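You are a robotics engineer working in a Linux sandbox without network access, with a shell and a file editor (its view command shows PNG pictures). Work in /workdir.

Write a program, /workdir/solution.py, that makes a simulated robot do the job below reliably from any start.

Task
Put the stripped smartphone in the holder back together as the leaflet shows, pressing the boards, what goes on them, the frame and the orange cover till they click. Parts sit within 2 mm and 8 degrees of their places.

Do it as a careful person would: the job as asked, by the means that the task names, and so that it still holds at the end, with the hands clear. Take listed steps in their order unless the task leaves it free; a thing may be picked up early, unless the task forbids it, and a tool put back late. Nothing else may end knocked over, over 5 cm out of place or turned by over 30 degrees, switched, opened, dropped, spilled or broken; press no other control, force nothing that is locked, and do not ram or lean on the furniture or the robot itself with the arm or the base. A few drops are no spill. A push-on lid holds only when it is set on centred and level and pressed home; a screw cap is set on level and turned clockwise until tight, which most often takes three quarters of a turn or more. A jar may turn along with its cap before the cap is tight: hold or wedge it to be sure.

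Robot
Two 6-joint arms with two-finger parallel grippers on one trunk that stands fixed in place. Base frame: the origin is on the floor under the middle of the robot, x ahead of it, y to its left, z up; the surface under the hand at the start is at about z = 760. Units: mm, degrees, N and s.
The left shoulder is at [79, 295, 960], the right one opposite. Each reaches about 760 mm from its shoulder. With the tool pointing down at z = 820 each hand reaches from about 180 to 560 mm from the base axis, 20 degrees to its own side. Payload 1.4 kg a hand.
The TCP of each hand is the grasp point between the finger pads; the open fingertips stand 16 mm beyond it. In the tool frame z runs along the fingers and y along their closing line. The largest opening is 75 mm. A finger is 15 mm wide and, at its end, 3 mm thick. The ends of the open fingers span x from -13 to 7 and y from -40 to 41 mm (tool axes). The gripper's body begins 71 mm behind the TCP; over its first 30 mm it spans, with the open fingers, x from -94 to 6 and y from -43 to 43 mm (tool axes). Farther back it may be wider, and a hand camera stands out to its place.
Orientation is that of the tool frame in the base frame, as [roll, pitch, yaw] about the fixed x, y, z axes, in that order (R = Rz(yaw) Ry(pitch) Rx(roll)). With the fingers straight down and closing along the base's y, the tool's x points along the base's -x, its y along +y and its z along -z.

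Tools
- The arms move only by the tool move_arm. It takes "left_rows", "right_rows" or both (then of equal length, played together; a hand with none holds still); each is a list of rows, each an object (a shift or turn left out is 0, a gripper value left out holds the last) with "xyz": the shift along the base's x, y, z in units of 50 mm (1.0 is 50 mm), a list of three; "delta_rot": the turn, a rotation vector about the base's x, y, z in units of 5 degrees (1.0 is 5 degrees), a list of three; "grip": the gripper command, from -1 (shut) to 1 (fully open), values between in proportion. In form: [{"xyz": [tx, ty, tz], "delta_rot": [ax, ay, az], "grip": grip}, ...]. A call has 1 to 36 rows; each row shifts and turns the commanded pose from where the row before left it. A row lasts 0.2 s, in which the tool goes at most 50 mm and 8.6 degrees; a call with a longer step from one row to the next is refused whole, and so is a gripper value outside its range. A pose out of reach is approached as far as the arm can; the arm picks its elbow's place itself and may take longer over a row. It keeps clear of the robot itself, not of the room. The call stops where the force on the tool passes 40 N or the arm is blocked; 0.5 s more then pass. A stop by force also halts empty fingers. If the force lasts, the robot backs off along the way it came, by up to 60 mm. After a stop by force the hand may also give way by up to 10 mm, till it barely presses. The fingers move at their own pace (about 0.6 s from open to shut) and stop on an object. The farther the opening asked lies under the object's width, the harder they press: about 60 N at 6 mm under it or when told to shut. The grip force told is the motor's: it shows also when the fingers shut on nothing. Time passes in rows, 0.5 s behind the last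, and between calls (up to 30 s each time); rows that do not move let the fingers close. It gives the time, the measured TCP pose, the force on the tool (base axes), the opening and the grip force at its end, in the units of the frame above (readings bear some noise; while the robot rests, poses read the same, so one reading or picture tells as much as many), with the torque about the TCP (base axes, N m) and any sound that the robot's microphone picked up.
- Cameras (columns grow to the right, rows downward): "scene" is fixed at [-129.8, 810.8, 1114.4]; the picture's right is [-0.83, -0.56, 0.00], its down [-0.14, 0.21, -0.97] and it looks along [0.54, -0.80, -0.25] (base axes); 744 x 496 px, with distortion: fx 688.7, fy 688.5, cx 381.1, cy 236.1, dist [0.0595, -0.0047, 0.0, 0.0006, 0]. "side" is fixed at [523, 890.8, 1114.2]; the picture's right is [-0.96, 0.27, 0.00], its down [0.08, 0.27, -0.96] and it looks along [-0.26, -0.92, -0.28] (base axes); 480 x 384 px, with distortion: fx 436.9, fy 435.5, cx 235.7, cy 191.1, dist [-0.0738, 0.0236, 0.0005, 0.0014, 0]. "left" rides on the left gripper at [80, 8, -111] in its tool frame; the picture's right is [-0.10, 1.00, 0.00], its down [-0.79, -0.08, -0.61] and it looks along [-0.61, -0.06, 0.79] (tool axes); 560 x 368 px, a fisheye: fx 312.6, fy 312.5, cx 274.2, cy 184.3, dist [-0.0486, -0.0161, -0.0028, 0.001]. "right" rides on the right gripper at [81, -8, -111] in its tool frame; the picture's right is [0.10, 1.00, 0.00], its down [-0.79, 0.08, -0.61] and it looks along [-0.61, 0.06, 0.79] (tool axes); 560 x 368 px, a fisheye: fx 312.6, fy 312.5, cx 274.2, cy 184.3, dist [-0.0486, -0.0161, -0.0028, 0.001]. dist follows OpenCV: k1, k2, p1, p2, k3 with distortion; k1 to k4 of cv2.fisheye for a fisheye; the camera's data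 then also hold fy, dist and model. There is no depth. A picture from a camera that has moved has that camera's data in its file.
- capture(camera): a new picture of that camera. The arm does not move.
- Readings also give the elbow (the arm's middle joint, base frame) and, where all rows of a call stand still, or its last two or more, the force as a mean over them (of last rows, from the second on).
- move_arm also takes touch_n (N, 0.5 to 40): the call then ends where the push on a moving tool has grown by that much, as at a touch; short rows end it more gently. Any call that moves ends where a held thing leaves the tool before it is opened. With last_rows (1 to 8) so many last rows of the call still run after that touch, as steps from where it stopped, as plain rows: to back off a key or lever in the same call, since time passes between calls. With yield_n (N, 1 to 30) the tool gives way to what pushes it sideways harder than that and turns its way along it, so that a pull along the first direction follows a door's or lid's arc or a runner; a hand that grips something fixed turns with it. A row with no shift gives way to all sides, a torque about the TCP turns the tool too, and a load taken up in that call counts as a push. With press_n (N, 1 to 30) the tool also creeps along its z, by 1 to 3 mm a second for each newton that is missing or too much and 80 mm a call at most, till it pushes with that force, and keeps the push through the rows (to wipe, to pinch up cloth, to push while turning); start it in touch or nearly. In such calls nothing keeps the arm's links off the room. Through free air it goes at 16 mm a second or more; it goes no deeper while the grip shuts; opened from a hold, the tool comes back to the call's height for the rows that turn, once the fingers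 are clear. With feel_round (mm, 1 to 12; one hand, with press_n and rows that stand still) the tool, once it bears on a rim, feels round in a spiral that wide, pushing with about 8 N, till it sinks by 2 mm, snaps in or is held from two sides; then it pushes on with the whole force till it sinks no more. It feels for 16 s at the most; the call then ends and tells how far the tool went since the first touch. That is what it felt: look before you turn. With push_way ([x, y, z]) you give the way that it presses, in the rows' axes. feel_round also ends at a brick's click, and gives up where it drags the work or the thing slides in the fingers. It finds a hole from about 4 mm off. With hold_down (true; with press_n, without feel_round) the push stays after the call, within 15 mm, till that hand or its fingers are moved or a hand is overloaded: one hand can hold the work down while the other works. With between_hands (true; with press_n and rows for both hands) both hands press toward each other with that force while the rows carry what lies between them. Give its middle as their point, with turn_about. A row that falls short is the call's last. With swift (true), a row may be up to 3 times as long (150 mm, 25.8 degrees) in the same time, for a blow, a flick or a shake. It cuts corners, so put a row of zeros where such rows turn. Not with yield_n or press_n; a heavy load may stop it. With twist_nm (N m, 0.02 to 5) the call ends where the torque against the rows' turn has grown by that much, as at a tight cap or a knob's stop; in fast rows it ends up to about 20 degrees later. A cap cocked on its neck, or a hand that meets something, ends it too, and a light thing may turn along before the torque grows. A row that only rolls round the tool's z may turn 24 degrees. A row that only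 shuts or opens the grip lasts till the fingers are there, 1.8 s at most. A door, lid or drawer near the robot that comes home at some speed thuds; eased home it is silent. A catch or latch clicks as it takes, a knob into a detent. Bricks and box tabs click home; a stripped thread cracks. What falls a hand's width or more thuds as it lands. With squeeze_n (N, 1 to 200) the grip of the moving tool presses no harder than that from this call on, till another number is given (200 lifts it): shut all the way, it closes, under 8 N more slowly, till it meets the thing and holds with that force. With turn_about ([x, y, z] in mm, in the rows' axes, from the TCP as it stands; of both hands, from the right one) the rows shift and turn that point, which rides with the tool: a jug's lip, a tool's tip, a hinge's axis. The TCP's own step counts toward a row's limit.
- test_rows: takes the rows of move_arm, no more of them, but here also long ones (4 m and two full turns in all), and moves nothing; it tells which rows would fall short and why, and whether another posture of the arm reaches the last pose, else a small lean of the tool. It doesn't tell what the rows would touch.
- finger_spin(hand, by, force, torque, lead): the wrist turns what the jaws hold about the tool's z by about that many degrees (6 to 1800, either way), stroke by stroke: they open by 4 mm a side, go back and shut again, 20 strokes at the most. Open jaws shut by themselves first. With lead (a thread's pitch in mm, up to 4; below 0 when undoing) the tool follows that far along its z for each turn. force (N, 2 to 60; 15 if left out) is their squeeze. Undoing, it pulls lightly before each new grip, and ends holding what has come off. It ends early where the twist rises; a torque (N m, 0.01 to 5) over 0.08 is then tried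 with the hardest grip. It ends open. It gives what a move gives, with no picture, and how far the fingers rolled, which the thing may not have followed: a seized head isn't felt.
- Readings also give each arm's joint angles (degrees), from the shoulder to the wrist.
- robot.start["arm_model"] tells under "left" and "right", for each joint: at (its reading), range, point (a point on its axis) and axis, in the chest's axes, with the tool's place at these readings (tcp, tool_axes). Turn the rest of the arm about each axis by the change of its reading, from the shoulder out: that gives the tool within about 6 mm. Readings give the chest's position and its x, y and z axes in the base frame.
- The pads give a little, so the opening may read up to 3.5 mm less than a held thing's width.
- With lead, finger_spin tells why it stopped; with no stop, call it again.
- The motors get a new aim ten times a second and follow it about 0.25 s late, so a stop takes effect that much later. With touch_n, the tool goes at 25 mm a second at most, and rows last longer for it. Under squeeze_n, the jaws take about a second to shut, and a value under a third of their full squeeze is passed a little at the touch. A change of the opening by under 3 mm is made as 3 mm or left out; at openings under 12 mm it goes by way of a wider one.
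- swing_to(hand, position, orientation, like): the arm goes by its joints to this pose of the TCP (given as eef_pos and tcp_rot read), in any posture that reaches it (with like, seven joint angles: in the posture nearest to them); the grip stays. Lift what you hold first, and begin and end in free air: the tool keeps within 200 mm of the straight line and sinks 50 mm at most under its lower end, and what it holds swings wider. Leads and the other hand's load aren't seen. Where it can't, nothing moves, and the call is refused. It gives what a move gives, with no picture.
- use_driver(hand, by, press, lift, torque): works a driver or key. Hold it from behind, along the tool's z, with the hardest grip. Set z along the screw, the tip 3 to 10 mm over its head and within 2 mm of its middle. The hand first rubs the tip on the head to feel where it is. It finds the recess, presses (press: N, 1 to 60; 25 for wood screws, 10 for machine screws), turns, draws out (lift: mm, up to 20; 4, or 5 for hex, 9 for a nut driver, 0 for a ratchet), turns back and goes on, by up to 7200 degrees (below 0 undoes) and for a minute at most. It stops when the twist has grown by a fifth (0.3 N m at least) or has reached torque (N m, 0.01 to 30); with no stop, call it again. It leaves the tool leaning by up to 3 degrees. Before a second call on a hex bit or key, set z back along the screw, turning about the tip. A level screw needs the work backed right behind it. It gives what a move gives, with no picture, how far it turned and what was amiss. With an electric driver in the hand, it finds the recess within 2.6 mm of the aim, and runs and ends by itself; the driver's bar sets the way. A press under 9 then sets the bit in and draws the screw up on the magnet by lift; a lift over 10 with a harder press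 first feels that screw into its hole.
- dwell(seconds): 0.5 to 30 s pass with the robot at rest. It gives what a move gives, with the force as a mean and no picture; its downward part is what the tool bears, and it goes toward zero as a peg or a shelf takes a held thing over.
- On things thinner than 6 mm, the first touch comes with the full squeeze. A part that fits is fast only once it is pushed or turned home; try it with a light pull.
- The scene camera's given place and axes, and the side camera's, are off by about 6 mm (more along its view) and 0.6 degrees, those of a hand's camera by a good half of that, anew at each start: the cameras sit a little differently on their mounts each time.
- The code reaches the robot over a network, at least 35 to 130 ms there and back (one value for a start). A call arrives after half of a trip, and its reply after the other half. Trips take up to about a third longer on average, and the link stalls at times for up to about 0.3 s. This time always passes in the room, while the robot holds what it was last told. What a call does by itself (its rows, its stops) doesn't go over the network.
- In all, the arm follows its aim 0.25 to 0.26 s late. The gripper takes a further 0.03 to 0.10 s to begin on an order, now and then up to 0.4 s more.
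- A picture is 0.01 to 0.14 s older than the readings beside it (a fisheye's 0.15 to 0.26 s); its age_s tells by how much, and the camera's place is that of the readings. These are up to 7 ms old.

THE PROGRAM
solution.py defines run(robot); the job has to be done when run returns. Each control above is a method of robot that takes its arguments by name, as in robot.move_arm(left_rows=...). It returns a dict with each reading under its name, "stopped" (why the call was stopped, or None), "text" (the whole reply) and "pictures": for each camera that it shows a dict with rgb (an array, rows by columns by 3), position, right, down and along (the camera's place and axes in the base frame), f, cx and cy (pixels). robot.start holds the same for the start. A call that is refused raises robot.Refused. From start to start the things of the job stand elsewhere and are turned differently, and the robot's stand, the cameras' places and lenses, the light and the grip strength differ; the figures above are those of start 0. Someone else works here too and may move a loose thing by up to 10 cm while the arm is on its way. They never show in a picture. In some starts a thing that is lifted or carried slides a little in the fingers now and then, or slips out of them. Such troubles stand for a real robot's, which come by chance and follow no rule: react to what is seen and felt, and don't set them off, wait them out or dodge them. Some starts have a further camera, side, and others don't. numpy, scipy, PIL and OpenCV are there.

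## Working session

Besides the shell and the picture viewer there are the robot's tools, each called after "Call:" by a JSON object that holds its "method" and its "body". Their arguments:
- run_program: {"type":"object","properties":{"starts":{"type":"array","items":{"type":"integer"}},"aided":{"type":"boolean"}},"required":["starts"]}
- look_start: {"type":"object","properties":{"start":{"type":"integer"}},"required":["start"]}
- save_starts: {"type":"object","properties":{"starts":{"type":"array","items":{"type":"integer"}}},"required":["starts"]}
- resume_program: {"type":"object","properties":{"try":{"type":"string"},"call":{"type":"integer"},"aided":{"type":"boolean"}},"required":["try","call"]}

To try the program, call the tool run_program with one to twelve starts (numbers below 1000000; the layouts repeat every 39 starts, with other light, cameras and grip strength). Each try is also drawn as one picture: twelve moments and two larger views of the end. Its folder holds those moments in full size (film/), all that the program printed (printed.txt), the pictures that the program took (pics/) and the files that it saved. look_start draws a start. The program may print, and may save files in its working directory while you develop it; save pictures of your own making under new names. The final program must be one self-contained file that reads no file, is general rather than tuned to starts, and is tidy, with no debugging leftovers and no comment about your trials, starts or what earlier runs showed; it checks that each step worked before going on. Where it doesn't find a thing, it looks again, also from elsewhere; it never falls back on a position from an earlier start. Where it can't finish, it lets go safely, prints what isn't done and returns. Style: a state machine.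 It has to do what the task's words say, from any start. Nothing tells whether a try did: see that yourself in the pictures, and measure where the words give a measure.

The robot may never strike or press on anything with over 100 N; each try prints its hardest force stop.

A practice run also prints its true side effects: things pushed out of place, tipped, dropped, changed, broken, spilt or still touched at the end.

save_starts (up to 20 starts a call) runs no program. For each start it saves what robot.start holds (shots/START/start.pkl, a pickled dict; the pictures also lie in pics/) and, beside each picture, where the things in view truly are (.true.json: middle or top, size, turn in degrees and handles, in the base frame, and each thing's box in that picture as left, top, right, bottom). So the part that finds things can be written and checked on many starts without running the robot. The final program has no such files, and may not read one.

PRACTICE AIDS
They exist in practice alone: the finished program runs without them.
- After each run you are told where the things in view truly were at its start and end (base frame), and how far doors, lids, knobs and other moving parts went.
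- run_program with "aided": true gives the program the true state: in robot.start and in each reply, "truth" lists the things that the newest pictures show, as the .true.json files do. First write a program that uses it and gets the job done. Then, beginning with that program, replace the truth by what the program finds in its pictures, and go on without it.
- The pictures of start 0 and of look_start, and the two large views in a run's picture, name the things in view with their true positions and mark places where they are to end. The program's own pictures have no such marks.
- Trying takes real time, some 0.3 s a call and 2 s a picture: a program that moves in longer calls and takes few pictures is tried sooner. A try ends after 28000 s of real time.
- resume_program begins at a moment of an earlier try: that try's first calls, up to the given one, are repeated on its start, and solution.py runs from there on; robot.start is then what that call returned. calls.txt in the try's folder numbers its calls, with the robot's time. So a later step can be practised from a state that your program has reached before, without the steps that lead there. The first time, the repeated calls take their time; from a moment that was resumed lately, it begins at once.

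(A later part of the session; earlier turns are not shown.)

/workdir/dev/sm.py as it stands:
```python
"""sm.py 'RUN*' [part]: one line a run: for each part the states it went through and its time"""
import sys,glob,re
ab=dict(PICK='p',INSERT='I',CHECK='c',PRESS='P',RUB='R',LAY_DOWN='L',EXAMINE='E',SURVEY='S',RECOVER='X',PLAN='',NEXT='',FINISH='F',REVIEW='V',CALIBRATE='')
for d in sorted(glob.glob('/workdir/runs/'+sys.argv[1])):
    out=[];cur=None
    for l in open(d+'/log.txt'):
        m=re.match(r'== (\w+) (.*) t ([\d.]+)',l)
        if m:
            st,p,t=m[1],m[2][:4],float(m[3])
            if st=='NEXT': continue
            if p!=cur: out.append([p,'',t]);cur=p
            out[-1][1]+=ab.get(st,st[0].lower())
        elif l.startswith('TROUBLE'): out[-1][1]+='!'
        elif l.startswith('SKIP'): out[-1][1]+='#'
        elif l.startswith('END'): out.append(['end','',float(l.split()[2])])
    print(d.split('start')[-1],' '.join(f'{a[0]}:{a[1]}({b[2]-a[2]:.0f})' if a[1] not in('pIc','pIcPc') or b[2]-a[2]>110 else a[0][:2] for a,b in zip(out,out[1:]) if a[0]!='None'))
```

View /tmp/a.png

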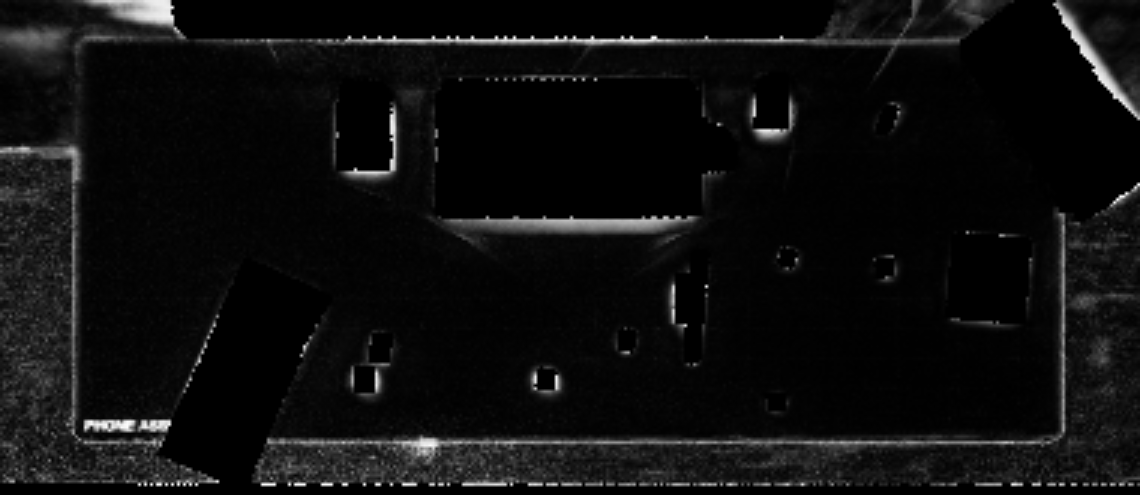

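```bash
cd /workdir/dev; for r in 037_start321 037_start315; do echo "#### $r"; ./pl $r mid 210 | cut -c1-900 | head -8; ./pl $r rear 210 | cut -c1-900 | head -8; done; python dst.py rear 4 | cut -c1-150 | tail -50
```

```text
#### 037_start321
037_start321  hold (left, 0, -90, 2) shut -1.2 out 6.04 4.0 L [1.92 1.03 0.1] yaw -0.1 L [1.34 0.97 0.01] yaw 0.2 L [1.45 1. 0.4] yaw 0.1 L [0.46 -0.22 0.86] yaw -0.1 cornered [1. -1.] [1.38 -0.18 0.09] yaw 0.4
037_start321  hold (right, 0, 90, 0) shut -1.05 out 5.85 4.0 =LAY_DOWN O 10-0 hold (left, 0, 90, 0) shut -1.05 out 5.51 4.0 L [0.64 0.14 5.77] yaw 0.2 L [0.42 0.19 7.42] yaw 0.1 cornered [-1. -1.] [3.04 -0.5 6.
#### 037_start315
037_start315  hold (left, 0, 90, 0) shut -0.9 out 5.54 4.0 =LAY_DOWN O 9-0 hold (right, 0, 90, 4) shut -0.9 out 0.86 4.0 shut -0.9 out 3.86 4.0 L [-1.4 0.56 0.37] yaw 0.1 L [0.85 0.96 2.44] yaw -0.0 cornered [-
037_start315  hold (right, 0, -90, 3) shut -1.15 out 4.53 4.0 =LAY_DOWN O 10-0 hold (right, 0, -90, -2) shut -1.15 out 4.36 4.0 L [0.19 1.68 4.2] yaw -0.1 L [-0.02 1.61 4.3] yaw 0.1 L [1.49 1.01 5.99] yaw 0.2 L
202 1 [-2.   0.8  6. ] 0[-3.3 -2.8 -2.3 -1.8 -1.6 -1.1 -0.9 -0.3] 1[3.1] [-0.2 -3.   6.2] 
202 2 [ 0.5 -0.7  8.4] 0[-0.1  0.7  1.   4.2] 1[1.5] [2.7 2.9 7.5] 
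202 2 [-0.1 -2.   4.2] 0[0.8 4. ] 1[0.6 0.8] SLID 
202 1 [-0.  -1.1  6.4] 0[-1.4 -1.1 -0.6 -0.2  0.2  0.6  1.   1.2] 1[-0.8  2.1] [-2.6  5.   3. ] 
203 1 [ 0.1 -0.6  6.1] 0[1.4] 1[0.8 1.2 1.7 2.1 2.6 3.1 3.4 3.8] [1.1 0.  0.7] OK
204 1 [-1.1 -0.9  5.9] 0[1.  1.4 1.8 2.  2.4 2.7 2.9 3.2] 1[1.6] [0.9 0.2 1.3] OK
205 1 [-0.2 -0.1  6.1] 0[2.3] 1[1.1 1.5 1.9 2.2 2.4 2.8 3.3 3.6] [1.  0.4 1.2] OK
215 1 [0.9 0.9 5.6] 0[1.5] 1[0.8 1.2 1.8 2.2 2.7 3.2 3.4 3.7] [1.1 0.  0.1] OK
217 1 [0.7 0.1 4.4] 0[0.4 2.6] 1[0.1 0.9 1.2 1.8 2.  2.3 2.7 3. ] [ 2.2  0.7 -1.1] 
221 1 [0.1 0.  6.2] 0[2.3] 1[0.6 1.3 1.9 1.9 2.2 2.7 3.2 3.6] [0.8 0.4 1.1] OK
224 1 [-0.5 -1.3  6.3] 0[2.1] 1[-0.2  0.3  0.7  1.2  1.5  1.8  2.2  2.6] [0.7 0.2 1. ] OK
226 1 [0.8 1.2 1.2] 0[-0.2  0.4  0.8  1.   1.4  1.7  2.2  2.7] 1[-2.1 -1.6 -1.3 -0.6 -0.2  2.   3.   3.4] [-0.1 -0.3 -0. ] 
228 1 [-0.5  1.9  3.2] 0[-0.5 -0.2  0.1  1.3  1.9  2.3  3.1  3.5] 1[-2.1 -1.7 -1.   2.2  2.5  3.2] [ 1.1  0.7 -2. ] 
233 1 [ 1.2 -0.5  5.7] 0[2.2] 1[-0.   1.5  1.9  2.5] [1.1 0.1 0.7] OK
234 1 [-0.3 -0.1  6.2] 0[-0.6  3.1] 1[0.1 0.5 0.8 1.2 1.5 2.1 2.2 2.7] [0.3 0.2 1. ] OK
250 2 [ 0.4 -1.5  4.8] 0[-0.2  1.   1.6  1.7  2.1  2.3  2.7  3.2] 1[-2.3 -1.3 -0.9  1.4  2.2  2.5  3.1  3.5] [ 0.5  0.8 -1.3] OK
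252 1 [-1.8 -0.6  6.7] 0[0.8 1.1 1.5 1.4 1.9 2.2 2.6 3. ] 1[1.1 1.5 1.8 2.3 2.7 3.5] [ 0.5 -0.1  0.8] OK
258 1 [-0.2 -0.5  6.4] 0[2.3] 1[-0.5  0.6  1.   1.5  1.8  2.1  2.3  3. ] [0.6 0.3 1. ] OK
266 1 [-0.   1.4  6.8] 0[1.3] 1[0.  0.8 1.1 1.9 4.9] [0.4 0.6 2.7] OK
267 1 [0.7 1.  1.7] 0[-0.5 -0.2  0.1  0.5  1.2  1.5  1.9  2.4] 1[-1.9 -1.5 -0.8 -0.2  0.5  1.1  2.1  3.1] [-0.1 -0.2 -0.5] 
287 1 [-1.2  1.3  6.2] 0[2.8] 1[-0.8 -0.   0.7  1.9  2.2  3.4] [0.5 0.2 1.6] OK
292 1 [1.  0.5 5.1] 0[0.6 1.1 1.  1.8 2.2 2.5 3.  3. ] 1[-1.4 -0.3  0.3  1.2  1.5  1.9  2.2  2.5] [ 0.6  0.6 -0.5] OK
294 1 [-0.3 -0.4  5.9] 0[-1.2  2.1] 1[1.1 1.4 1.9 2.5] [0.6 0.3 0.7] OK
297 1 [-0.8 -0.1  6. ] 0[2.3] 1[0.5 1.2 1.6 1.8 2.1 2.7 2.9 3.3] [1.4 0.2 0. ] OK
303 1 [0.4 1.  4.7] 0[0.2 0.5 1.3 1.6 2.1 2.2 2.7 3.1] 1[-0.4 -0.   1.2  1.7  2.1  3.   3.4  3.8] [ 0.9  0.1 -0.1] 
304 1 [ 0.3 -0.9  0. ] 0[-0.1  0.2  0.6  1.   1.2  1.5  1.9  2.3] 1[2.2] [ 0.2 -0.4 -1.2] 
306 1 [1.  0.8 2.8] 0[-0.7 -0.7 -0.3 -0.2  0.2  0.8  1.1  1.4] 1[0.1 0.5 0.9 2.1 2.6 3.  3.5 4. ] [-0.2 -0.3 -0.2] 
306 1 [1.  0.2 3.3] 0[-0.4 -0.1  0.1  0.4  0.6  0.8  1.2  1.5] 1[-1.1 -0.6  0.2  2.   2.3  2.8  3.1  3.4] [-0.5  0.2 -1.2] 
308 1 [-0.1  0.5  5.7] 0[2.7] 1[0.8 1.2 1.6 2.1 2.5 2.9 3.6 4. ] [0.5 0.1 3. ] OK
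309 1 [-1.5 -0.4  4.5] 0[0.5 0.9 5. ] 1[0.6 0.9 1.7 2.6] [ 2.6  0.6 -2.4] 
309 2 [0.  1.4 4. ] 0[-1.1 -0.5  0.2  3.4] 1[3.] [ 1.3 -0.9  1.5] 
312 1 [-1.4 -1.3  6.3] 0[2.1] 1[0.7 1.4 1.9 2.2 2.5 2.7 3.1 3.5] [0.9 0.  0.4] OK
313 1 [ 0.5 -0.   5.6] 0[-0.2  1.   4. ] 1[-0.1  0.2  0.9  0.9  1.4  1.8  2.3  2.6] [1.1 0.1 0.3] OK
315 1 [-1.6  1.4  6.8] 0[-2.1 -1.1 -0.5  0.3  2.4  3.1  3.6] 1[-0.1  0.8  3.4] [0.9 3.8 0.1] 
315 2 [0.3 0.9 6.2] 0[-1.1  1.5  6.2] SLID 
315 2 [ 1.  -1.5  9.4] 0[-1.6 -0.7  0.5  7.9] SLID 
316 1 [ 1.5 -1.1  4.4] 0[-0.7  2.4] 1[0.4 0.6 1.1 1.5 1.8 2.3 2.5 2.8] [0.7 0.2 1.4] 
316 1 [-0.3 -0.6  6.4] 0[2.5] 1[0.8 0.9 1.6 2.1 2.5 2.9 3.8] [1.2 0.5 2.1] 
316 2 [ 1.4 -0.8  8.6] 0[0.7 1.8] 1[-0.3  0.3  0.6  3.8] [-0.7  1.   5.4] 
316 1 [-0.1  0.9  8.3] 0[0.6 1.2 1.5 5.8] SLID 
316 2 [0.8 1.5 6.3] 0[1.  1.5 1.9 2.7] 1[-0.7 -0.1  0.7  1.4  1.7  4.2] [0.8 1.  1.4] 
316 1 [0.1 0.6 7.3] 0[2.7] 1[0.7 1.  2.  2.1 2.6 2.9 3.2 3.6] [1.1 0.3 0.6] 
316 1 [0.6 0.5 6.6] 0[2.5] 1[0.7 1.2 1.7 2.3 3.2] [1.8 0.4 3.5] 
317 1 [ 0.7 -0.6  4.4] 0[1.5] 1[0.6 1.6 2.  2.4 2.8 3.2 3.4 3.8] [ 0.8  0.8 -1.5] OK
318 2 [ 1.4 -0.8  5.4] 0[3.4] 1[-1.9 -0.5  1.2  1.6  1.9  2.4  2.8  3.3] [ 0.7 -0.1  2.3] 
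319 1 [ 0.6 -0.5  5.8] 0[0.1 1.1 1.3 1.9 2.  2.4 2.4 3. ] 1[0.6 1.  1.6 1.8 2.3 2.6 2.9 3.3] [1.  0.3 0.6] OK
320 1 [-0.4  2.2  5.9] 0[0.5 1.7] 1[-2.9  0.5  1.   1.4  2.   2.6  3.2  3.6] [ 1.   0.4 -0.2] OK
321 1 [0.6 0.1 5.8] 0[-0.4 -0.   0.3  2.3 21.1] SLID 
321 1 [-0.2 -1.2  7.8] 0[1.8] 1[7.7] SLID 
321 2 [1.2 0.8 8.2] 0[0.5 1.5 8.6] SLID 
```

```bash
cd /workdir/dev; grep -n -A26 "== INSERT mid frame" /workdir/runs/037_start321/log.txt | cut -c1-170 | head -50; grep -n -A14 "== INSERT rear" /workdir/runs/037_start321/log.txt | cut -c1-170 | head -20; cat zv.py; grep -n "JAW" src/20_shapes.py
```

```text
477:== INSERT mid frame t 1426.5 cpu 136
478-  q [ 16.93  48.74  68.    56.49  69.09 -74.61]
479-  held share 0.67 like 0.31 [ 0.4  -1.94 -1.65 -0.69  0.16 -0.16]
480-  landed 3 [-0.01  0.46  6.09] -> [1.92 1.03 0.1 ] yaw -0.1
481-  lift short 2.79 6.4
482-  landed 5 [-1.16 -0.52  4.94] -> [1.34 0.97 0.01] yaw 0.2
483-  landed 1 [-1.67 -0.57  5.21] -> [1.45 1.   0.4 ] yaw 0.1
484-  held share 0.53 like 0.33 [-0.   -0.3  -0.14  0.02  0.01  0.02]
485-  landed 4 [ 0.38 -0.4   5.66] -> [ 0.46 -0.22  0.86] yaw -0.1
486-  dragged 0 [0.21 0.52 0.85 1.6  4.43]
487-  dragged 1 [-0.24  0.94  3.58]
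488-  cornered [ 1. -1.] [ 1.38 -0.18  0.09] yaw 0.4
489-  level [ 0.58  0.12  1.31  0.75 -0.09 -0.04]
490-  pressed [ 1.9 -1.2 21.2] True [-2.48  3.09 -5.35]
491-  opened 9.0 0.1 [ 1.31 -0.12  0.59] {'snap': 10, 'pop': 0}
492-== CHECK mid frame t 1489.8 cpu 138
493-== NEXT mid frame t 1489.8 cpu 138
494-== PLAN rear cover t 1489.8 cpu 138
495-  hold ('right', 0, 90, 0) -14.3 (0, 0) [ -90. -180.    0.    0.    0.  -30.]
496-== PICK rear cover t 1489.8 cpu 141
497-  spot 1.43 [ 0.    0.    0.    0.    0.   -0.47]
498-  near share 0.81 like 0.30 [-0.49  1.94  0.04  0.07  0.   -0.27]
499-  near share 0.77 like 0.33 [-0.46  0.5   0.02  0.03  0.    0.01]
500-  at grasp 4 [-0.02  0.69  0.14 -0.15 -0.09  0.04] [12.74 46.63 83.55 48.59 90.5  84.77]
501-  held share 0.88 like 0.17 [-0.01 -0.69  0.64  0.05 -0.03  0.08]
502-  shut -1.05 out 5.85 4.0
503-== LAY_DOWN rear cover t 1513.7 cpu 142
515:== INSERT rear cover t 1560.9 cpu 144
516-  q [ 14.36  50.45  68.26  61.84  88.23 101.61]
517-  held share 0.93 like 0.18 [ 0.05  0.03 -0.03 -0.05 -0.02  0.02]
518-  landed 2 [0.2  0.15 8.44] -> [0.64 0.14 5.77] yaw 0.2
519-  slid 0 [-0.36 -0.02  0.34  2.34 21.09] [21.09 -0.36]
520-  held share 0.92 like 0.19 [-0.01 -0.05  0.05 -0.11  0.03  0.01]
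521-  landed 4 [-0.04  0.22  7.8 ] -> [0.42 0.19 7.42] yaw 0.1
522-  dragged 0 [3.55]
523-  dragged 1 [3.15]
524-  cornered [-1. -1.] [ 3.04 -0.5   6.08] yaw 0.1
525-  held share 0.92 like 0.20 [ 0.02 -0.07  0.01 -0.09 -0.03 -0.02]
526-  landed 10 [ 1.42 -0.67 10.46] -> [ 4.79 -2.38 10.52] yaw -0.3
527-  landed 9 [-0.05  0.46  9.28] -> [ 3.7  -1.7  10.37] yaw -0.0
528-  landed 8 [-2.38  2.01  8.96] -> [ 0.64 -0.87 10.49] yaw -0.2
529-  slid 0 [-0.85 -0.06  1.52 12.52] [12.52 -0.31]
--
556:== INSERT rear cover t 1791.5 cpu 152
557-  q [ 23.53  57.53  54.03  68.03  88.11 -68.8 ]
558-  held share 0.95 like 0.17 [ 0.03 -0.01 -0.02  0.01 -0.36 -0.03]
559-  landed 2 [-0.28 -0.61  8.43] -> [-0.25 -1.19  7.84] yaw 0.1
"""zv.py RUN n..: holder region with the seated outline of the chassis drawn in"""
from pre import *
from mont import mont
ims=[]
for a in sys.argv[1:]:
    if 'start' in a: V={v.n:v for v in loadviews(a)};continue
    v=V[int(a)];im=cv2.resize(np.clip(v.rgb*1.4,0,255).astype(np.uint8),None,fx=2.2,fy=2.2,interpolation=cv2.INTER_CUBIC)
    pts=np.vstack([Shape((59.5,140.5),(0,0),None,corner=9).rim(4)[0]]);pts=np.column_stack([pts,np.full(len(pts),21.6)])
    for P_,c in ((pts,(255,0,255)),(BENCH_EDGES[::3,:3],(0,255,0))):
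        for x,y in v.pixels(P_): cv2.circle(im,(int(x*2.2+.6),int(y*2.2+.6)),1,c,-1)
    im=im[:480,:900];cv2.putText(im,a,(2,13),0,.5,(255,255,0),1);ims.append(im)
mont(ims,2)
44:JAWS = [(30.9, 35.95, -21.25, 21.25), (-35.95, -30.9, -21.25, 21.25),
46:JAW_Z = 19.3
65:    rows = [outline(*jaw, JAW_Z, YELLOW - DARK, gap=1.5) for jaw in JAWS]
```

```bash
cd /workdir/dev; python dst.py mid 4 | cut -c1-170 | tail -48; cat dst.py
```

```text
200 2 [-0.7  0.8 -0.2] 0[0.6 1.3 1.8 2.3 2.5 2.9 3.1 3.3] 1[2.4] [ 0.9 -0.9 -2. ] OK
201 1 [ 1.2 -1.5  4.7] 0[-0.1  5.2] 1[0.9] SLID 
201 2 [ 0.3 -0.9  1.4] 0[5.3] 1[-0.2  0.2  0.6  1.1  1.5  1.8  2.2  2.5] [ 2.2 -1.9 -0.5] 
203 2 [-0.3 -1.4  3.8] 0[2.] 1[-0.5  0.   1.3  2.8] [ 2.  -1.  -1.6] 
203 1 [-0.5 -1.2  1.6] 0[0.  1.1 3.8] 1[-0.2  0.2  1.2  3.1] [ 0.7  0.5 -0.3] OK
204 1 [-0.  -0.2  0.6] 0[2.5] 1[0.7 1.1 2.  2.5] [ 1.2 -0.2 -0.7] OK
207 1 [ 0.7  0.8 -0.3] 0[0.7 1.5 1.7 2.2 2.5 3.3] 1[2.] [ 1.2 -1.2 -1.9] 
210 1 [ 0.6 -0.5  5. ] 0[3.2] SLID 
217 1 [ 0.8 -1.4  4.6] 0[-0.5 11.2] SLID 
217 2 [0.  0.5 4.1] 0[10.7] SLID 
217 1 [-0.5  0.3  2.2] 0[0.4 1.4 5.1] 1[-0.1  0.6  1.2  3.2] [2.5 1.5 1.8] 
217 2 [0.5 0.7 0.6] 0[-0.6 -0.3  0.1  0.6  1.   1.5  4.4] 1[-0.6  0.3  0.7  1.2  1.6  4.7] [ 1.  -0.1 -1.9] OK
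226 1 [1.5 0.6 4.2] 0[9.3] SLID 
226 2 [1.  0.  2.9] 0[4.4] 1[2.3] SLID 
234 1 [ 1.8 -0.8  4.5] 0[-1.4 -0.6  7.3] SLID 
234 2 [-0.3  1.6  2.6] 0[-1.   2.9] 1[-3.2 -1.9 -1.3  2.6] [ 0.8  1.  -1.8] OK
248 1 [ 0.2 -0.6  0.2] 0[1.8] 1[0.4 1.  1.5 2.1 2.9] [ 1.3 -0.4 -0.7] OK
252 1 [-0.8 -0.4 -0.3] 0[2.2] 1[-0.3  0.2  0.6  1.7  2.   3.8] [1.9 0.8 0.8] 
252 2 [ 0.5 -0.5  4.5] 0[3.4] 1[-1.4 -0.9  0.6  1.3  6.2] SLID 
258 1 [ 0.5 -1.9  2.9] 0[0.  7.2] SLID 
258 2 [-1.4  0.4  3.1] 0[-1.1  0.9  6.1] SLID 
261 1 [ 0.2 -0.2  1.6] 0[2.6] 1[-1.9 -1.  -0.4 -0.1  0.4  0.9  1.8  2.2] [ 2.2 -3.   0.7] 
267 1 [ 0.9 -0.1  4.2] 0[8.7] SLID 
267 2 [-0.8  0.2  0.4] 0[0.6 2.6] 1[-0.6 -0.1  0.  10.4] SLID 
267 1 [1.6 0.9 4.8] 0[-1.1 15.4] SLID 
267 2 [0.7 0.  1.4] 0[3.9] 1[-0.9 -0.   5.2] SLID 
270 1 [2.1 0.2 4.9] 0[-1.9 10.5] SLID 
270 2 [ 0.2  0.2 -0.3] 0[-0.5  2.6] 1[-2.2 -1.8 -1.6  1.5  2.6  3.1  3.4  3.8] [ 3.   1.1 -2.9] 
287 1 [ 0.4 -0.1  1.4] 0[1.6] 1[0.2 0.7 1.4 2.  3. ] [ 1.2 -0.4 -0.8] OK
292 1 [-0.6 -1.8  1.9] 0[1.8] 1[-1.6  1.5  1.9  2.6] [0.7 0.3 0.1] OK
294 2 [-1.4 -0.3  4.3] 0[0.5 3.2] 1[-2.8 -1.1 -0.1  0.3  3.2] [ 0.5  0.3 -0.9] OK
297 2 [-0.1 -0.4  1.2] 0[0.5 1.5 3.5] 1[-1.7 -0.7  1.9  2.2  2.6  3.   3.2  3.6] [0.6 0.7 0.2] OK
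303 1 [0.6 0.1 0.3] 0[2.8] 1[0.5 1.3 5. ] SLID 
303 2 [ 0.9 -0.6  1.4] 0[1.3] 1[-0.1  6.3] SLID 
304 1 [0.7 0.8 4.5] 0[10.4] SLID 
304 2 [0.1 0.8 1.4] 0[ 0.9 11. ] SLID 
304 1 [0.6 0.8 3.2] 0[2.] 1[-0.9] SLID 
308 1 [ 0.5 -0.1  0.4] 0[1.2] 1[-0.8 -0.1  0.7  1.7  2.2  2.8  3.3  3.7] [ 1.1 -0.5 -0.9] OK
310 1 [ 0.9 -2.1  4.4] 0[3.9] 1[-0.6 -0.2  1.3  2.5] [ 2.5 -0.8  3.1] 
310 2 [-0.3 -0.5  0.9] 0[2.9] 1[-0.3  0.3  1.1  1.8  2.7  3.2] [ 1.5  0.1 -0.9] OK
315 2 [0.6 0.6 1. ] 0[3.6] 1[-0.1  0.2  0.9  1.3  2.1  6.7] SLID 
316 2 [-0.   0.4 -0.3] 0[1.8] 1[-0.7  1.   1.4  2.   2.4  4.5] [ 1.   0.8 -0.2] 
316 2 [-0.  -0.   3.5] 0[2.1] 1[-0.7 -0.   1.3  4.8] [2.1 3.2 1.6] 
316 2 [ 0.5 -0.8  0.4] 0[0.9 4.8] 1[-2.5 -0.3  0.6  3.5] [2.9 2.1 0.4] 
316 1 [-0.3  0.1  0.7] 0[3.2] 1[-2.9 -2.1 -1.4 -0.9 -0.8 -0.4 -0.2  0.1] [ 1.8 -3.1 -1.5] 
317 2 [ 0.2 -0.1  4.8] 0[3.1] 1[-1.4 -0.9 -0.3 -0.1  0.1  0.3  0.9  1.3] [ 3.1 -1.9 -0.4] 
320 1 [-0.4 -1.6 -0.3] 0[3.1] 1[-1.3 -0.4  0.6  2.8] [ 1.1 -0.5 -0.9] OK
321 1 [ 0.5 -0.2  0.9] 0[0.2 0.5 0.8 1.6 4.4] 1[-0.2  0.9  3.6] [ 1.4 -0.2  0.1] OK
import glob,re,sys,numpy as np
from collections import defaultdict,Counter
np.set_printoptions(precision=1,suppress=True,linewidth=200)
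arr=lambda s:[np.array(x.split(),float) for x in re.findall(r'\[(.*?)\]',s)]
rows=[]
for f in sorted(glob.glob('/workdir/runs/03[2-9]*/log.txt')):
    st=part=None;cur=None
    for l in open(f):
        if l.startswith('=='): w=l.split();st,part=w[1],w[2];n=0;cur=None
        if st!='INSERT': continue
        if l.startswith('  landed'): land=arr(l)[1]
        if l.startswith(('  dragged','  slid')):
            if cur is None or len(cur['d'])==2 or cur['slid'] : n+=1;cur=dict(run=f[14:26],part=part,n=n,land=land,d=[],slid=False,c=None,lv=None,ok=False);rows.append(cur)
            cur['d'].append((int(l.split()[1]),arr(l)[0]));cur['slid']=l.startswith('  slid')
        if l.startswith('  cornered'): cur['c']=arr(l)[1]
        if l.startswith('  level'): cur['lv']=arr(l)[0]
        if l.startswith('  pressed') and 'True' in l and cur: cur['ok']=True
if sys.argv[1]=='all':
  for p in dict.fromkeys(r['part'] for r in rows):
    R=[r for r in rows if r['part']==p];print(p,len(R),'slid',sum(r['slid'] for r in R),'level',sum(r['lv'] is not None for r in R),'steps',np.bincount([len(t) for r in R for a,t in r['d']],minlength=9)[1:],'slid at',np.bincount([len(r['d'][-1][1]) for r in R if r['slid']],minlength=9)[1:])
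else:
  for r in rows:
    if r['part']==sys.argv[1] and r['n']<=2 and (max(len(t) for a,t in r['d'])>=int(sys.argv[2]) or r['slid']): print(r['run'][9:],r['n'],r['land'],*[f'{a}{t}' for a,t in r['d']],'SLID' if r['slid'] else r['c'],'OK'*r['ok'])
```

```bash
cd /workdir/dev; awk '/== PLAN link/{f=1} f{print} /SKIP link/{exit}' /workdir/runs/037_start316/log.txt | cut -c1-150 | head -64; for r in $(ls -d /workdir/runs/03[5-7]_*); do grep -A12 "== INSERT link" $r/log.txt | grep -E "landed|opened" | head -4 | sed -e 's/.*-> //' | tr '\n' ' ' | cut -c1-190; echo " ${r: -3} $(grep -A3 '== CHECK link' $r/log.txt | grep sight | head -1 | sed -e 's/.*score//')"; done | sed -e 's/{[^}]*}//g' -e 's/  */ /g'
```

```text
== PLAN link strip t 991.1 cpu 97
  hold ('right', 0, 90, 2) -2.5 (0, 0) False
== PICK link strip t 991.1 cpu 100
  spot 0.72 [-0.15  1.7   0.    0.    0.   -1.49]
  near share 0.87 like 0.31 [-0.17 -0.46 -0.01 -0.06  0.29  0.12]
  near share 0.89 like 0.23 [ 0.02 -0.22  0.   -0.16  0.78  0.04]
  at grasp 5 [-0.5   0.56  0.34  0.58 -0.08 -0.19] [  8.09  22.12 128.1   12.4   95.51  22.84]
  held share 0.80 like 0.31 [ 0.28 -0.    0.26 -0.03  0.13 -0.03]
  shut -1.0 out 1.58 1.8
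== INSERT link strip t 1017.5 cpu 101
  q [ 45.11  54.21  60.08  51.07  75.24 -43.03]
  held share 0.51 like 0.34 [-0.11  0.4   0.41  1.11 -0.1  -0.4 ]
  landed 6 [0.7  0.55 4.95] -> [0.72 1.33 5.31] yaw 0.2
  landed 2 [-0.85 -0.99  5.45] -> [-0.82 -0.69  3.24] yaw 0.0
  opened 9.0 0.0 [-1.28  0.62  0.47] {'snap': 7, 'pop': 0}
== CHECK link strip t 1050.7 cpu 102
  fits [ 0.25  0.29  0.34 -0.06  0.23] [-0.08  7.75 -0.67  0.52 -5.92 -0.79]
  sight link strip score 0.34 [-0.08  7.75 -0.67  0.52 -5.92 -0.79]
  fits [0.51 0.61 0.52 0.46 0.4 ] [-0.32  3.11 -0.68  0.52 -4.21 -0.58]
  sight link strip score 0.61 [-0.32  3.11 -0.68  0.52 -4.21 -0.58]
== PLAN link strip t 1070.0 cpu 104
  hold ('left', 0, -90, 0) 14.9 (0, 0) False
== PICK link strip t 1070.0 cpu 113
  spot on holder 0.88 0.26 [ 0.03 -0.52  0.03 -2.29 -0.06  0.1 ]
  near share 0.84 like 0.21 [ 0.21  0.01 -0.02 -0.08 -0.25  0.35]
  near share 0.85 like 0.19 [-0.06  0.15  0.01  0.18 -0.41 -0.35]
  off the grasp 10 [ 0.34 -0.61  1.65]
  near share 0.86 like 0.18 [ 0.12  0.1  -0.01  0.1  -0.6  -0.13]
  off the grasp 10 [ 0.37 -0.6   1.58]
  near share 0.82 like 0.19 [ 0.04 -0.02 -0.01  0.02 -0.13  0.1 ]
  off the grasp 10 [ 0.37 -0.62  1.53]
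  at grasp 10 [-0.88  0.77 -1.47  0.88  0.83 -0.01] [ 38.54  41.13  88.76  45.01  92.62 -51.43]
  missed -7.0 41.1 None
== RECOVER link strip t 1135.5 cpu 114
  lift short 15.49 15
  lift short 8.4 15
== CHECK link strip t 1140.7 cpu 114
  fits [-0.01 -0.06 -0.06 -0.13 -0.25] [-0.93  0.35  2.12 -1.77  2.74 -0.96]
  sight link strip score -0.01 [-0.93  0.35  2.12 -1.77  2.74 -0.96]
  fits [-0.04 -0.07 -0.12 -0.03 -0.18] [ 7.94 -0.5  -0.9  -0.63  2.38  2.57]
  sight link strip score -0.03 [ 7.94 -0.5  -0.9  -0.63  2.38  2.57]
== EXAMINE link strip t 1158.4 cpu 116
  not here [  1.15 -11.78  23.6 ]
== NEXT link strip t 1168.7 cpu 120
== SURVEY link strip t 1168.7 cpu 120
  found rear cover 1.60 0.0 [  14.   -222.      0.      0.      0.     98.69]
  found mid frame 1.35 0.0 [-128.    249.2     0.      0.      0.    103.35]
  found connector clip 1.14 6.8 [-97.24 -75.06   6.8    0.     0.     0.  ]
  found link strip 0.20 -6.0 [109.76 281.92  -6.     0.     0.   159.33]
== CHECK link strip t 1204.9 cpu 136
  fits [-0.1  -0.   -0.05 -0.13 -0.16] [ 7.91 -1.62  3.72  0.68 -0.17  6.61]
  sight link strip score -0.00 [ 7.91 -1.62  3.72  0.68 -0.17  6.61]
  fits [-0.04 -0.09 -0.05 -0.01 -0.16] [ -5.85   2.95   3.84  -1.48  -2.61 -10.51]
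  sight link strip score -0.01 [ -5.85   2.95   3.84  -1.48  -2.61 -10.51]
  fits [-0.04 -0.07 -0.05 -0.   -0.16] [-15.28  21.2    1.52  -0.47   1.95   3.27]
  sight link strip score -0.00 [-15.28  21.2    1.52  -0.47   1.95   3.27]
== EXAMINE link strip t 1236.4 cpu 140
  (bench share 0.41 119.14 call 806 )
  examined link strip 0.20 -6.0 [100.1  274.94  -6.     0.     0.    -2.01]
== PLAN link strip t 1261.3 cpu 143
== EXAMINE link strip t 1261.3 cpu 143
  (bench share 0.43 115.52 call 812 )
  examined link strip 0.21 -6.0 [ 98.14 269.14  -6.     0.     0.    -7.34]
== PLAN link strip t 1283.1 cpu 146
[-0.62 -0.5 1.46] yaw -0.1 opened 9.1 0.7 [-1.19 0.2 0.15] 
 234 0.71 [-0.05 -0.26 1.36 -0.45 2.91 -0.49]
[0.51 0.42 2.97] yaw 0.1 opened 9.5 0.1 [ 0.21 -0.29 -0.09] 
 248 0.83 [ 0.39 0. 0.85 -0.54 -4.85 -0.66]
[-0.25 -0.54 4.87] yaw -0.1 opened 9.2 0.1 [-0.77 -0.09 0.14] 
 250 0.94 [ 0.93 0.03 0.83 0.33 -4.56 0.03]
[0.44 0.05 2.89] yaw -0.1 opened 8.9 0.2 [0.02 0.02 0.09] 
 251 0.27 [-0.71 0.37 1.36 -0.09 2.74 -0.35]
[ 1.1 -0.44 3.04] yaw 0.1 opened 9.1 0.0 [ 0.3 -0.19 0.4 ] [-0.06 0.56 2.62] yaw 0.2 opened 9.1 0.0 [ 0.97 -0.89 0.51] 
 252 0.91 [ 2.16 -5.22 2.11 3.69 -0.46 -0.93]
[ 0.06 -0.05 2.31] yaw -0.2 opened 8.9 0.0 [-0.1 0. 0.2] 
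 258 0.60 [ 0.17 -0.07 0.81 0.3 -2.74 -0.11]
[0.41 0.57 0.06] yaw 0.4 opened 9.1 0.1 [-0.01 -0.09 0. ] 
 261 0.41 [ 0.32 -0.67 1.31 0.41 0.95 1.3 ]
 264 
 265 
[0.49 0.44 1.97] yaw 0.1 opened 9.0 0.0 [ 0.2 -0.3 0.01] 
 266 0.81 [ 0.74 0.38 0.78 -0.18 -5.27 -0.18]
[2.33 2.71 5.83] yaw -0.0 
 267 
[2.67 0.96 4.16] yaw 0.0 [-1.13 -0.92 3.48] yaw -0.1 opened 9.2 0.0 [ 2.81 -0.08 1.37] 
 270 0.98 [-0.81 -0.49 1.04 0.12 1.87 0.24]
[-0.38 -0.06 3. ] yaw 0.0 opened 9.4 0.2 [ 0.12 -0.38 0.02] 
 287 0.76 [ 0.13 -0.42 0.61 -0.76 -2.84 -0.31]
 292 
[-0.39 0.39 1.73] yaw 0.4 opened 8.9 0.1 [ 0.09 -0.19 0.1 ] 
 294 0.70 [-0.29 -0.72 1.36 0.38 4.11 0.17]
[-0.38 0.02 2.62] yaw -0.0 opened 9.0 0.1 [-0.5 -0.88 0.1 ] 
 297 0.72 [ 0.06 0.2 0.56 0.89 -2.71 0.08]
 298 
[ 0.51 -1.14 4.15] yaw -0.1 opened 9.3 0.0 [-0.11 -0.3 0.09] 
 301 0.66 [ 0.43 -0.81 0.96 0.39 -4.92 0.04]
 303 0.76 [-0.22 -2.68 0.87 0.25 -4.5 -2.05]
[0.78 0.28 5.11] yaw -0.1 opened 9.3 0.1 [ 2.23 -0.02 1.29] 
 304 0.79 [-0.84 -0. 1.14 -0.18 4.46 -0.36]
[ 1.21 -1.15 4.27] yaw -0.2 opened 9.3 0.1 [ 1.21 -0.3 0.79] 
 306 0.88 [ 0.22 -0.29 0.73 0.58 -3.4 0.34]
[-0.16 0.48 0.68] yaw 0.2 opened 9.0 0.0 [-0.1 -0.29 -0. ] 
 308 0.52 [-0.29 0.23 1.37 -0.29 1.56 0. ]
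[3.47 0.47 4.33] yaw -0.1 [ 3.11 -1.04 4.6 ] yaw -0.2 [-0.22 -2.46 4.24] yaw -0.2 [ 2.3 -0.2 4.56] yaw -0.1 
 309 0.88 [ 0.04 -0.34 1.12 -0.47 -0.1 0.06]
[ 0.04 -0.48 2.84] yaw 0.1 opened 8.8 0.2 [0.43 0.16 0.06] 
 310 0.70 [ 0.66 -0.78 0.94 0.63 -4.75 0.03]
 311 
[-0.28 -1.49 3.99] yaw 0.1 [-1.41 -0.82 3.92] yaw -0.2 [ 0.01 -0.43 3.93] yaw -0.1 opened 9.1 0.0 [-0.29 0. 0.39] 
 312 0.60 [ 0.52 -1.02 0.69 -0.72 -6.53 -0.23]
[ 0.42 -0.52 2.36] yaw 0.0 opened 9.1 0.1 [-1.29 0. -0.16] 
 313 0.70 [ 0.22 -0.47 1.27 -0.35 0.97 0.07]
[-0.46 0.31 2.89] yaw 0.2 opened 9.0 0.1 [-1.09 -0.6 -0.03] 
 314 0.45 [ 0.25 -0.98 1.41 0.16 2.44 0.57]
[0.29 0.03 2.56] yaw 0.2 opened 9.0 0.0 [-0.3 0.3 0.21] 
 315 0.79 [ 0.73 -0.15 0.72 0.08 -8.07 -0.03]
[0.72 1.33 5.31] yaw 0.2 [-0.82 -0.69 3.24] yaw 0.0 opened 9.0 0.0 [-1.28 0.62 0.47] 
 316 0.34 [-0.08 7.75 -0.67 0.52 -5.92 -0.79]
 opened 16.4 0.1 [ 0.09 -0.29 0.2 ] [2.4 0.25 4.3 ] yaw -0.0 [ 0.55 -2. 4.11] yaw 0.0 [ 0.43 -1.47 4.21] yaw 0.0 
 317 0.85 [ 0.51 -0.02 0.91 0.22 -2.9 0.24]
[-0.24 -0.47 3.01] yaw 0.1 opened 9.1 0.1 [-0.51 -0.22 0.08] 
 318 0.79 [ 0.83 -0.88 0.68 0.02 -5.36 0.66]
[ 0.34 -0.02 2.76] yaw -0.2 opened 9.0 0.0 [-0.01 0.19 0.09] 
 319 0.44 [-0.55 -0.19 1.25 -0.07 4.53 -0.32]
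[ 0.22 -0.12 2.7 ] yaw -0.1 opened 8.8 0.0 [0.33 0.48 0. ] 
 320 0.86 [-0.39 -0.06 1.4 0.13 0.99 -0.06]
[-0.37 -0.57 2.02] yaw 0.1 opened 9.1 0.1 [-0.11 -0.1 -0.21] 
 321 0.63 [ 0.06 -1.21 0.91 0.08 -1.44 -0.36]
[0.43 1.27 3.51] yaw 0.4 opened 9.4 0.0 [ 0.09 0.19 -0.09] 
 322 0.84 [ 0.77 -0.13 0.7 -0.18 -5.36 0.67]
```

```bash
cd /workdir/dev; grep -c "== RUB link" /workdir/runs/03*/log.txt | grep -v ":0"; for r in $(grep -l "== RUB link" /workdir/runs/03[2-7]*/log.txt | head -5); do echo $r; grep -E -B2 -A12 "== RUB link" $r | grep -E "sight|rubbed|==" | cut -c1-110 | head -24; done; python sm.py '03[2-7]*' | grep -o "^[0-9]* \|link:[^ ]*" | tr '\n' ' ' | sed -e 's/ \([0-9][0-9]* \)/\n\1/g' | grep -v "link:apIcPc([0-9]*) *$" | grep link | cut -c1-120
```

```text
/workdir/runs/036_start303/log.txt:1
/workdir/runs/036_start309/log.txt:1
/workdir/runs/036_start303/log.txt
  sight link strip score 0.91 [  1.92  -4.29  -0.19  -0.44 -10.4    0.1 ]
== PLAN link strip t 1384.2 cpu 129
== RUB link strip t 1384.2 cpu 130
  rubbed [-0.51  1.  ] [-0.96  2.5  -1.49]
  rubbed [-0.51  1.  ] [-3.2   4.03 -1.86]
== CHECK link strip t 1400.0 cpu 130
  sight link strip score 0.74 [  1.97  -3.53   0.08  -0.49 -10.79   0.23]
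== PLAN link strip t 1404.8 cpu 131
== PRESS link strip t 1404.8 cpu 132
== CHECK link strip t 1425.5 cpu 133
/workdir/runs/036_start309/log.txt
  sight link strip score 0.80 [ 0.39 -0.38  1.12  0.12  1.73  3.66]
== PLAN link strip t 1930.5 cpu 161
== RUB link strip t 1930.5 cpu 161
  rubbed [-0.98  1.  ] [-4.08  3.66 -1.89]
== CHECK link strip t 1953.4 cpu 161
  sight link strip score 0.83 [0.17 0.73 0.75 0.34 1.57 2.35]
== PLAN link strip t 1958.5 cpu 162
== PRESS link strip t 1958.5 cpu 162
== CHECK link strip t 1979.9 cpu 163
== NEXT link strip t 1979.9 cpu 163
== PLAN connector clip t 1979.9 cpu 163
197  link:a(5) link:a(21)
198  link:ap!XEpIcPc(112)
199  link:apIcPcPc(112)
200  link:apIcPcPc(117)
203  link:aEpIcESEESE#(231)
208  link:aESpIcPc(139)
209  link:pIcpXcPcpXcpXcpXc#(188)
224  link:apIcpIcPc(218)
228  link:apXEpIcPc(174)Traceback (most recent call last):
  File "/workdir/dev/sm.py", line 6, in <module>
    for l in open(d+'/log.txt'):
             ~~~~^^^^^^^^^^^^^^
FileNotFoundError: [Errno 2] No such file or directory: '/workdir/runs/034_start225/log.txt'
```

```bash
cd /workdir/dev; cat > /tmp/thin.py <<'E'
import glob,re,sys,numpy as np
np.set_printoptions(precision=1,suppress=True,linewidth=200)
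arr=lambda s:[np.array(x.split(),float) for x in re.findall(r'\[(.*?)\]',s)]
rows=[]
for f in sorted(glob.glob('/workdir/runs/03[2-9]*/log.txt')):
    st=part=None;cur=None
    for l in open(f):
        if l.startswith('=='):
            w=l.split();st=w[1]
            if cur and cur.get('open') is not None and st not in('CHECK',): cur['next']=st;rows.append(cur);cur=None
            if st=='INSERT': cur=dict(run=f[23:26],part=w[2],s=None)
        if cur is None: continue
        if l.startswith('  cornered'): cur['way'],cur['c']=arr(l)[:2]
        if l.startswith('  level'): cur['lv']=arr(l)[0]
        if l.startswith('  opened'): cur['open']=arr(l)[0];cur['sq']=float(l.split()[2])
        if l.startswith('  sight'): cur['s']=arr(l)[0]
for p in ('sim','shield','headphone','selfie','earpiece','vibration'):
    R=[r for r in rows if r['part']==p and 'lv' in r]
    good=lambda r:r['next'] in('PRESS','NEXT')
    print(p,len(R),'good',sum(map(good,R)))
    for name,f,edges in (('minc',lambda r:r['c'][:2].min(),[-9,-1.3,-1,-.7,-.4,0,9]),('lv',lambda r:np.abs(r['lv'][:2]).max(),[0,.5,.8,1.1,1.4,1.7,9]),('lvn',lambda r:(-r['way']*r['lv'][:2]).max(),[-9,0,.5,.8,1.1,1.4,9]),('z',lambda r:r['lv'][2]-r['c'][2],[-9,-.5,0,.3,.6,1,9])):
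        print('   ',name,edges,[f"{sum(good(r) for r in R if a<=f(r)<b)}/{sum(a<=f(r)<b for r in R)}" for a,b in zip(edges,edges[1:])])
E
python /tmp/thin.py
```

```text
sim 64 good 57
    minc [-9, -1.3, -1, -0.7, -0.4, 0, 9] ['16/19', '6/8', '9/9', '12/12', '7/7', '7/9']
    lv [0, 0.5, 0.8, 1.1, 1.4, 1.7, 9] ['6/6', '17/17', '13/13', '7/8', '4/5', '10/15']
    lvn [-9, 0, 0.5, 0.8, 1.1, 1.4, 9] ['12/14', '22/22', '6/6', '5/6', '4/6', '8/10']
    z [-9, -0.5, 0, 0.3, 0.6, 1, 9] ['0/0', '2/5', '10/13', '18/19', '24/24', '3/3']
shield 64 good 60
    minc [-9, -1.3, -1, -0.7, -0.4, 0, 9] ['10/10', '8/9', '17/18', '12/12', '5/5', '8/10']
    lv [0, 0.5, 0.8, 1.1, 1.4, 1.7, 9] ['16/16', '10/11', '18/19', '5/5', '5/6', '6/7']
    lvn [-9, 0, 0.5, 0.8, 1.1, 1.4, 9] ['11/13', '17/17', '11/11', '10/11', '4/4', '7/8']
    z [-9, -0.5, 0, 0.3, 0.6, 1, 9] ['1/1', '2/3', '5/7', '24/24', '25/26', '3/3']
headphone 61 good 61
    minc [-9, -1.3, -1, -0.7, -0.4, 0, 9] ['4/4', '6/6', '4/4', '6/6', '14/14', '27/27']
    lv [0, 0.5, 0.8, 1.1, 1.4, 1.7, 9] ['4/4', '21/21', '23/23', '5/5', '2/2', '5/5']
    lvn [-9, 0, 0.5, 0.8, 1.1, 1.4, 9] ['37/37', '13/13', '6/6', '3/3', '0/0', '1/1']
    z [-9, -0.5, 0, 0.3, 0.6, 1, 9] ['11/11', '26/26', '15/15', '5/5', '4/4', '0/0']
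selfie 62 good 59
    minc [-9, -1.3, -1, -0.7, -0.4, 0, 9] ['8/8', '7/7', '3/3', '6/7', '11/11', '24/26']
    lv [0, 0.5, 0.8, 1.1, 1.4, 1.7, 9] ['8/8', '13/13', '24/24', '5/5', '3/3', '6/9']
    lvn [-9, 0, 0.5, 0.8, 1.1, 1.4, 9] ['28/30', '12/13', '5/5', '7/7', '2/2', '5/5']
    z [-9, -0.5, 0, 0.3, 0.6, 1, 9] ['11/11', '23/23', '13/13', '8/10', '3/4', '1/1']
earpiece 63 good 63
    minc [-9, -1.3, -1, -0.7, -0.4, 0, 9] ['5/5', '0/0', '7/7', '4/4', '14/14', '33/33']
    lv [0, 0.5, 0.8, 1.1, 1.4, 1.7, 9] ['18/18', '8/8', '4/4', '7/7', '7/7', '18/18']
    lvn [-9, 0, 0.5, 0.8, 1.1, 1.4, 9] ['39/39', '11/11', '4/4', '1/1', '2/2', '6/6']
    z [-9, -0.5, 0, 0.3, 0.6, 1, 9] ['9/9', '20/20', '14/14', '16/16', '4/4', '0/0']
vibration 62 good 62
    minc [-9, -1.3, -1, -0.7, -0.4, 0, 9] ['11/11', '7/7', '3/3', '13/13', '12/12', '16/16']
    lv [0, 0.5, 0.8, 1.1, 1.4, 1.7, 9] ['7/7', '15/15', '19/19', '9/9', '3/3', '9/9']
    lvn [-9, 0, 0.5, 0.8, 1.1, 1.4, 9] ['28/28', '14/14', '4/4', '5/5', '3/3', '8/8']
    z [-9, -0.5, 0, 0.3, 0.6, 1, 9] ['5/5', '7/7', '13/13', '26/26', '10/10', '1/1']
```

```bash
cd /workdir/dev; cat ed.py; sed -n 1,80p src/20_shapes.py | grep -v "^$" | cut -c1-170; awk '/== INSERT sim/{f=1} f{print} /SKIP sim/{exit}' /workdir/runs/037_start318/log.txt | grep -E "==|sight|not here|found sim" | cut -c1-120 | head -14; grep -n "sim" /workdir/runs/037_start318/calls.txt | head -2
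```

```text
def sub(f,a,b):
    import glob
    f=glob.glob(f'/workdir/dev/src/{f}*')[0];s=open(f).read();assert s.count(a)==1,(f,s.count(a),a);open(f,'w').write(s.replace(a,b))
def cut(f,a,b,new=''):
    """replace from marker a up to (not including) marker b"""
    import glob
    f=glob.glob(f'/workdir/dev/src/{f}*')[0];s=open(f).read();assert s.count(a)==1,(f,s.count(a),a);i=s.index(a);j=s.index(b,i+1) if b else len(s);open(f,'w').write(s[:i]+new+s[j:])
# ---------------------------------------------------------------- edge models
# An edge model has a row for each sample point: place, direction, the way into the face that it
# bounds, the colour step expected on entering that face (zero: any), and the normals of the two
# faces that meet there.
UP = np.array([0.0, 0.0, 1.0])
ANY = (0, 0, 0)
BLUE, YELLOW, DARK, WOOD = np.array([[45, 130, 160], [200, 160, 40], [65, 65, 68], [150, 115, 50.0]])
def edge(a, b, inward, step=ANY, faces=(UP, UP), gap=2.0, trim=1.0):
    a, b = np.array(a, float), np.array(b, float)
    length = np.linalg.norm(b - a)
    trim = min(trim, length / 3)
    along = np.linspace(trim, length - trim, max(2, round((length - 2 * trim) / gap) + 1))
    rest = np.concatenate([unit(b - a), inward, unit(step), *faces])
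    return np.hstack([a + along[:, None] * unit(b - a), np.tile(rest, (len(along), 1))])
def outline(x0, x1, y0, y1, z, step=ANY, gap=2.0, trim=1.0):
    """The four edges of a level rectangle."""
    more = dict(step=step, gap=gap, trim=trim)
    return np.vstack([edge((x0, y0, z), (x0, y1, z), (1, 0, 0), **more),
                      edge((x1, y0, z), (x1, y1, z), (-1, 0, 0), **more),
                      edge((x0, y0, z), (x1, y0, z), (0, 1, 0), **more),
                      edge((x0, y1, z), (x1, y1, z), (0, -1, 0), **more)])
def moved(edges, m):
    vectors = edges.reshape(-1, 6, 3).copy()
    vectors[:, [0, 1, 2, 4, 5]] = vectors[:, [0, 1, 2, 4, 5]] @ m[:3, :3].T
    vectors[:, 0] += m[:3, 3]
    return vectors.reshape(-1, 18)
# ---------------------------------------------------------------- the bench
# The mat frame has its origin on the mat under the holder's middle, x away from the robot,
# y along the phone towards its camera end and z up.
TABLE_Z, TABLE_EDGE, STAND_Z = -6.0, -220.0, 6.8
MAT = (-190.2, 79.9, -330.8, 330.8)
JAWS = [(30.9, 35.95, -21.25, 21.25), (-35.95, -30.9, -21.25, 21.25),
        (-16.3, 16.3, 71.5, 76.53), (-16.3, 16.3, -76.53, -71.5)]
JAW_Z = 19.3
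HOLDER = (39.92, 88.0, 15.58)
FLOOR_Z = 19.5
TRAVEL_Z = 68.0
MAT_HEIGHT = 760 - TABLE_Z       # over the floor, roughly
STAND_FRONT, STAND_TOP, PILLAR = 167.0, 855.0, 85.0     # the robot's stand and the radius of a shoulder on it
PARKING, PARKED_RADIUS = np.array([270.0, 340, 1000]), 100.0      # where the left hand rests, and the room that it needs
LEAFLET_FOOT, LEAFLET_NORMAL, LEAFLET_SPAN = np.array([83.0, 0, -3]), np.array([-0.866, 0, 0.5]), (-170, 260)
HOLDER_CORNERS = np.array([[x * sx, y * sy, z] for sx, sy in itertools.product((-1, 1), (-1, -0.3, 0.3, 1))
                           for x, y, z in ((41, 89, 0), (41, 89, 16), (36, 77, 22))])
KNOB_CORNERS = np.array(list(itertools.product((-10, 10), (-112, -88), (0, 19))), float)
BENCH_AREA, WOOD_AREA = ((shift(z=TABLE_Z), (x, 200, -450, 450)) for x in (TABLE_EDGE, -30))
MAT_AREA, HOLDER_AREA = (np.eye(4), MAT), (shift(z=FLOOR_Z), (-34, 34, -76, 76))
LEAFLET_AREAS = [(shift(LEAFLET_FOOT[0]) @ turn("y", -tilt), (-2, 400, LEAFLET_SPAN[0] - 4, LEAFLET_SPAN[1] + 4)) for tilt in (0, 60)]
def bench_edges():
    x, y, z = HOLDER
    x0, x1, y0, y1 = MAT
    rows = [outline(*jaw, JAW_Z, YELLOW - DARK, gap=1.5) for jaw in JAWS]
    for inward, a, b in (((-1, 0, 0), (x, -y, z), (x, y, z)), ((0, 1, 0), (-x, -y, z), (x, -y, z)),
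                         ((0, -1, 0), (-x, y, z), (x, y, z))):
        rows.append(edge(a, b, inward, DARK - BLUE, (np.array(inward),) * 2, gap=3.0, trim=3.0))
    for inward, a, b, beyond in (((-1, 0, 0), (x1, y0, 0), (x1, y1, 0), WOOD),
                                 ((1, 0, 0), (x0, y0, 0), (x0, y1, 0), DARK),
                                 ((0, 1, 0), (x0, y0, 0), (x1, y0, 0), DARK),
                                 ((0, -1, 0), (x0, y1, 0), (x1, y1, 0), DARK)):
        rows.append(edge(a, b, inward, BLUE - beyond, gap=7.0, trim=15.0))
    return np.vstack(rows)
BENCH_EDGES = bench_edges()
# ---------------------------------------------------------------- the hand
# In the tool frame the straight side of the fingers faces the camera (+x), and they flare out
== INSERT sim reader t 893.5 cpu 141
== CHECK sim reader t 955.8 cpu 142
  sight sim reader score -0.16 [  9.85   9.37   1.72   1.01 -15.52  -1.19]
  sight sim reader score -0.25 [-0.22  0.04 -0.94  2.87  4.51  1.37]
== EXAMINE sim reader t 973.3 cpu 144
  not here [13.15 22.85 23.35]
== NEXT sim reader t 984.2 cpu 147
== SURVEY sim reader t 984.2 cpu 147
  found sim reader 0.18 6.8 [-182.94  297.39   13.35   -2.63   89.98    2.63]
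== CHECK sim reader t 1019.8 cpu 172
  sight sim reader score -0.22 [-0.38 -0.61  0.01  0.    0.01  0.72]
  sight sim reader score -0.18 [-0.32 -0.6   0.02  0.01  0.01  0.39]
  sight sim reader score 0.00 [17.51  9.19 -0.04  6.72  6.36  2.74]
== EXAMINE sim reader t 1059.3 cpu 174
```

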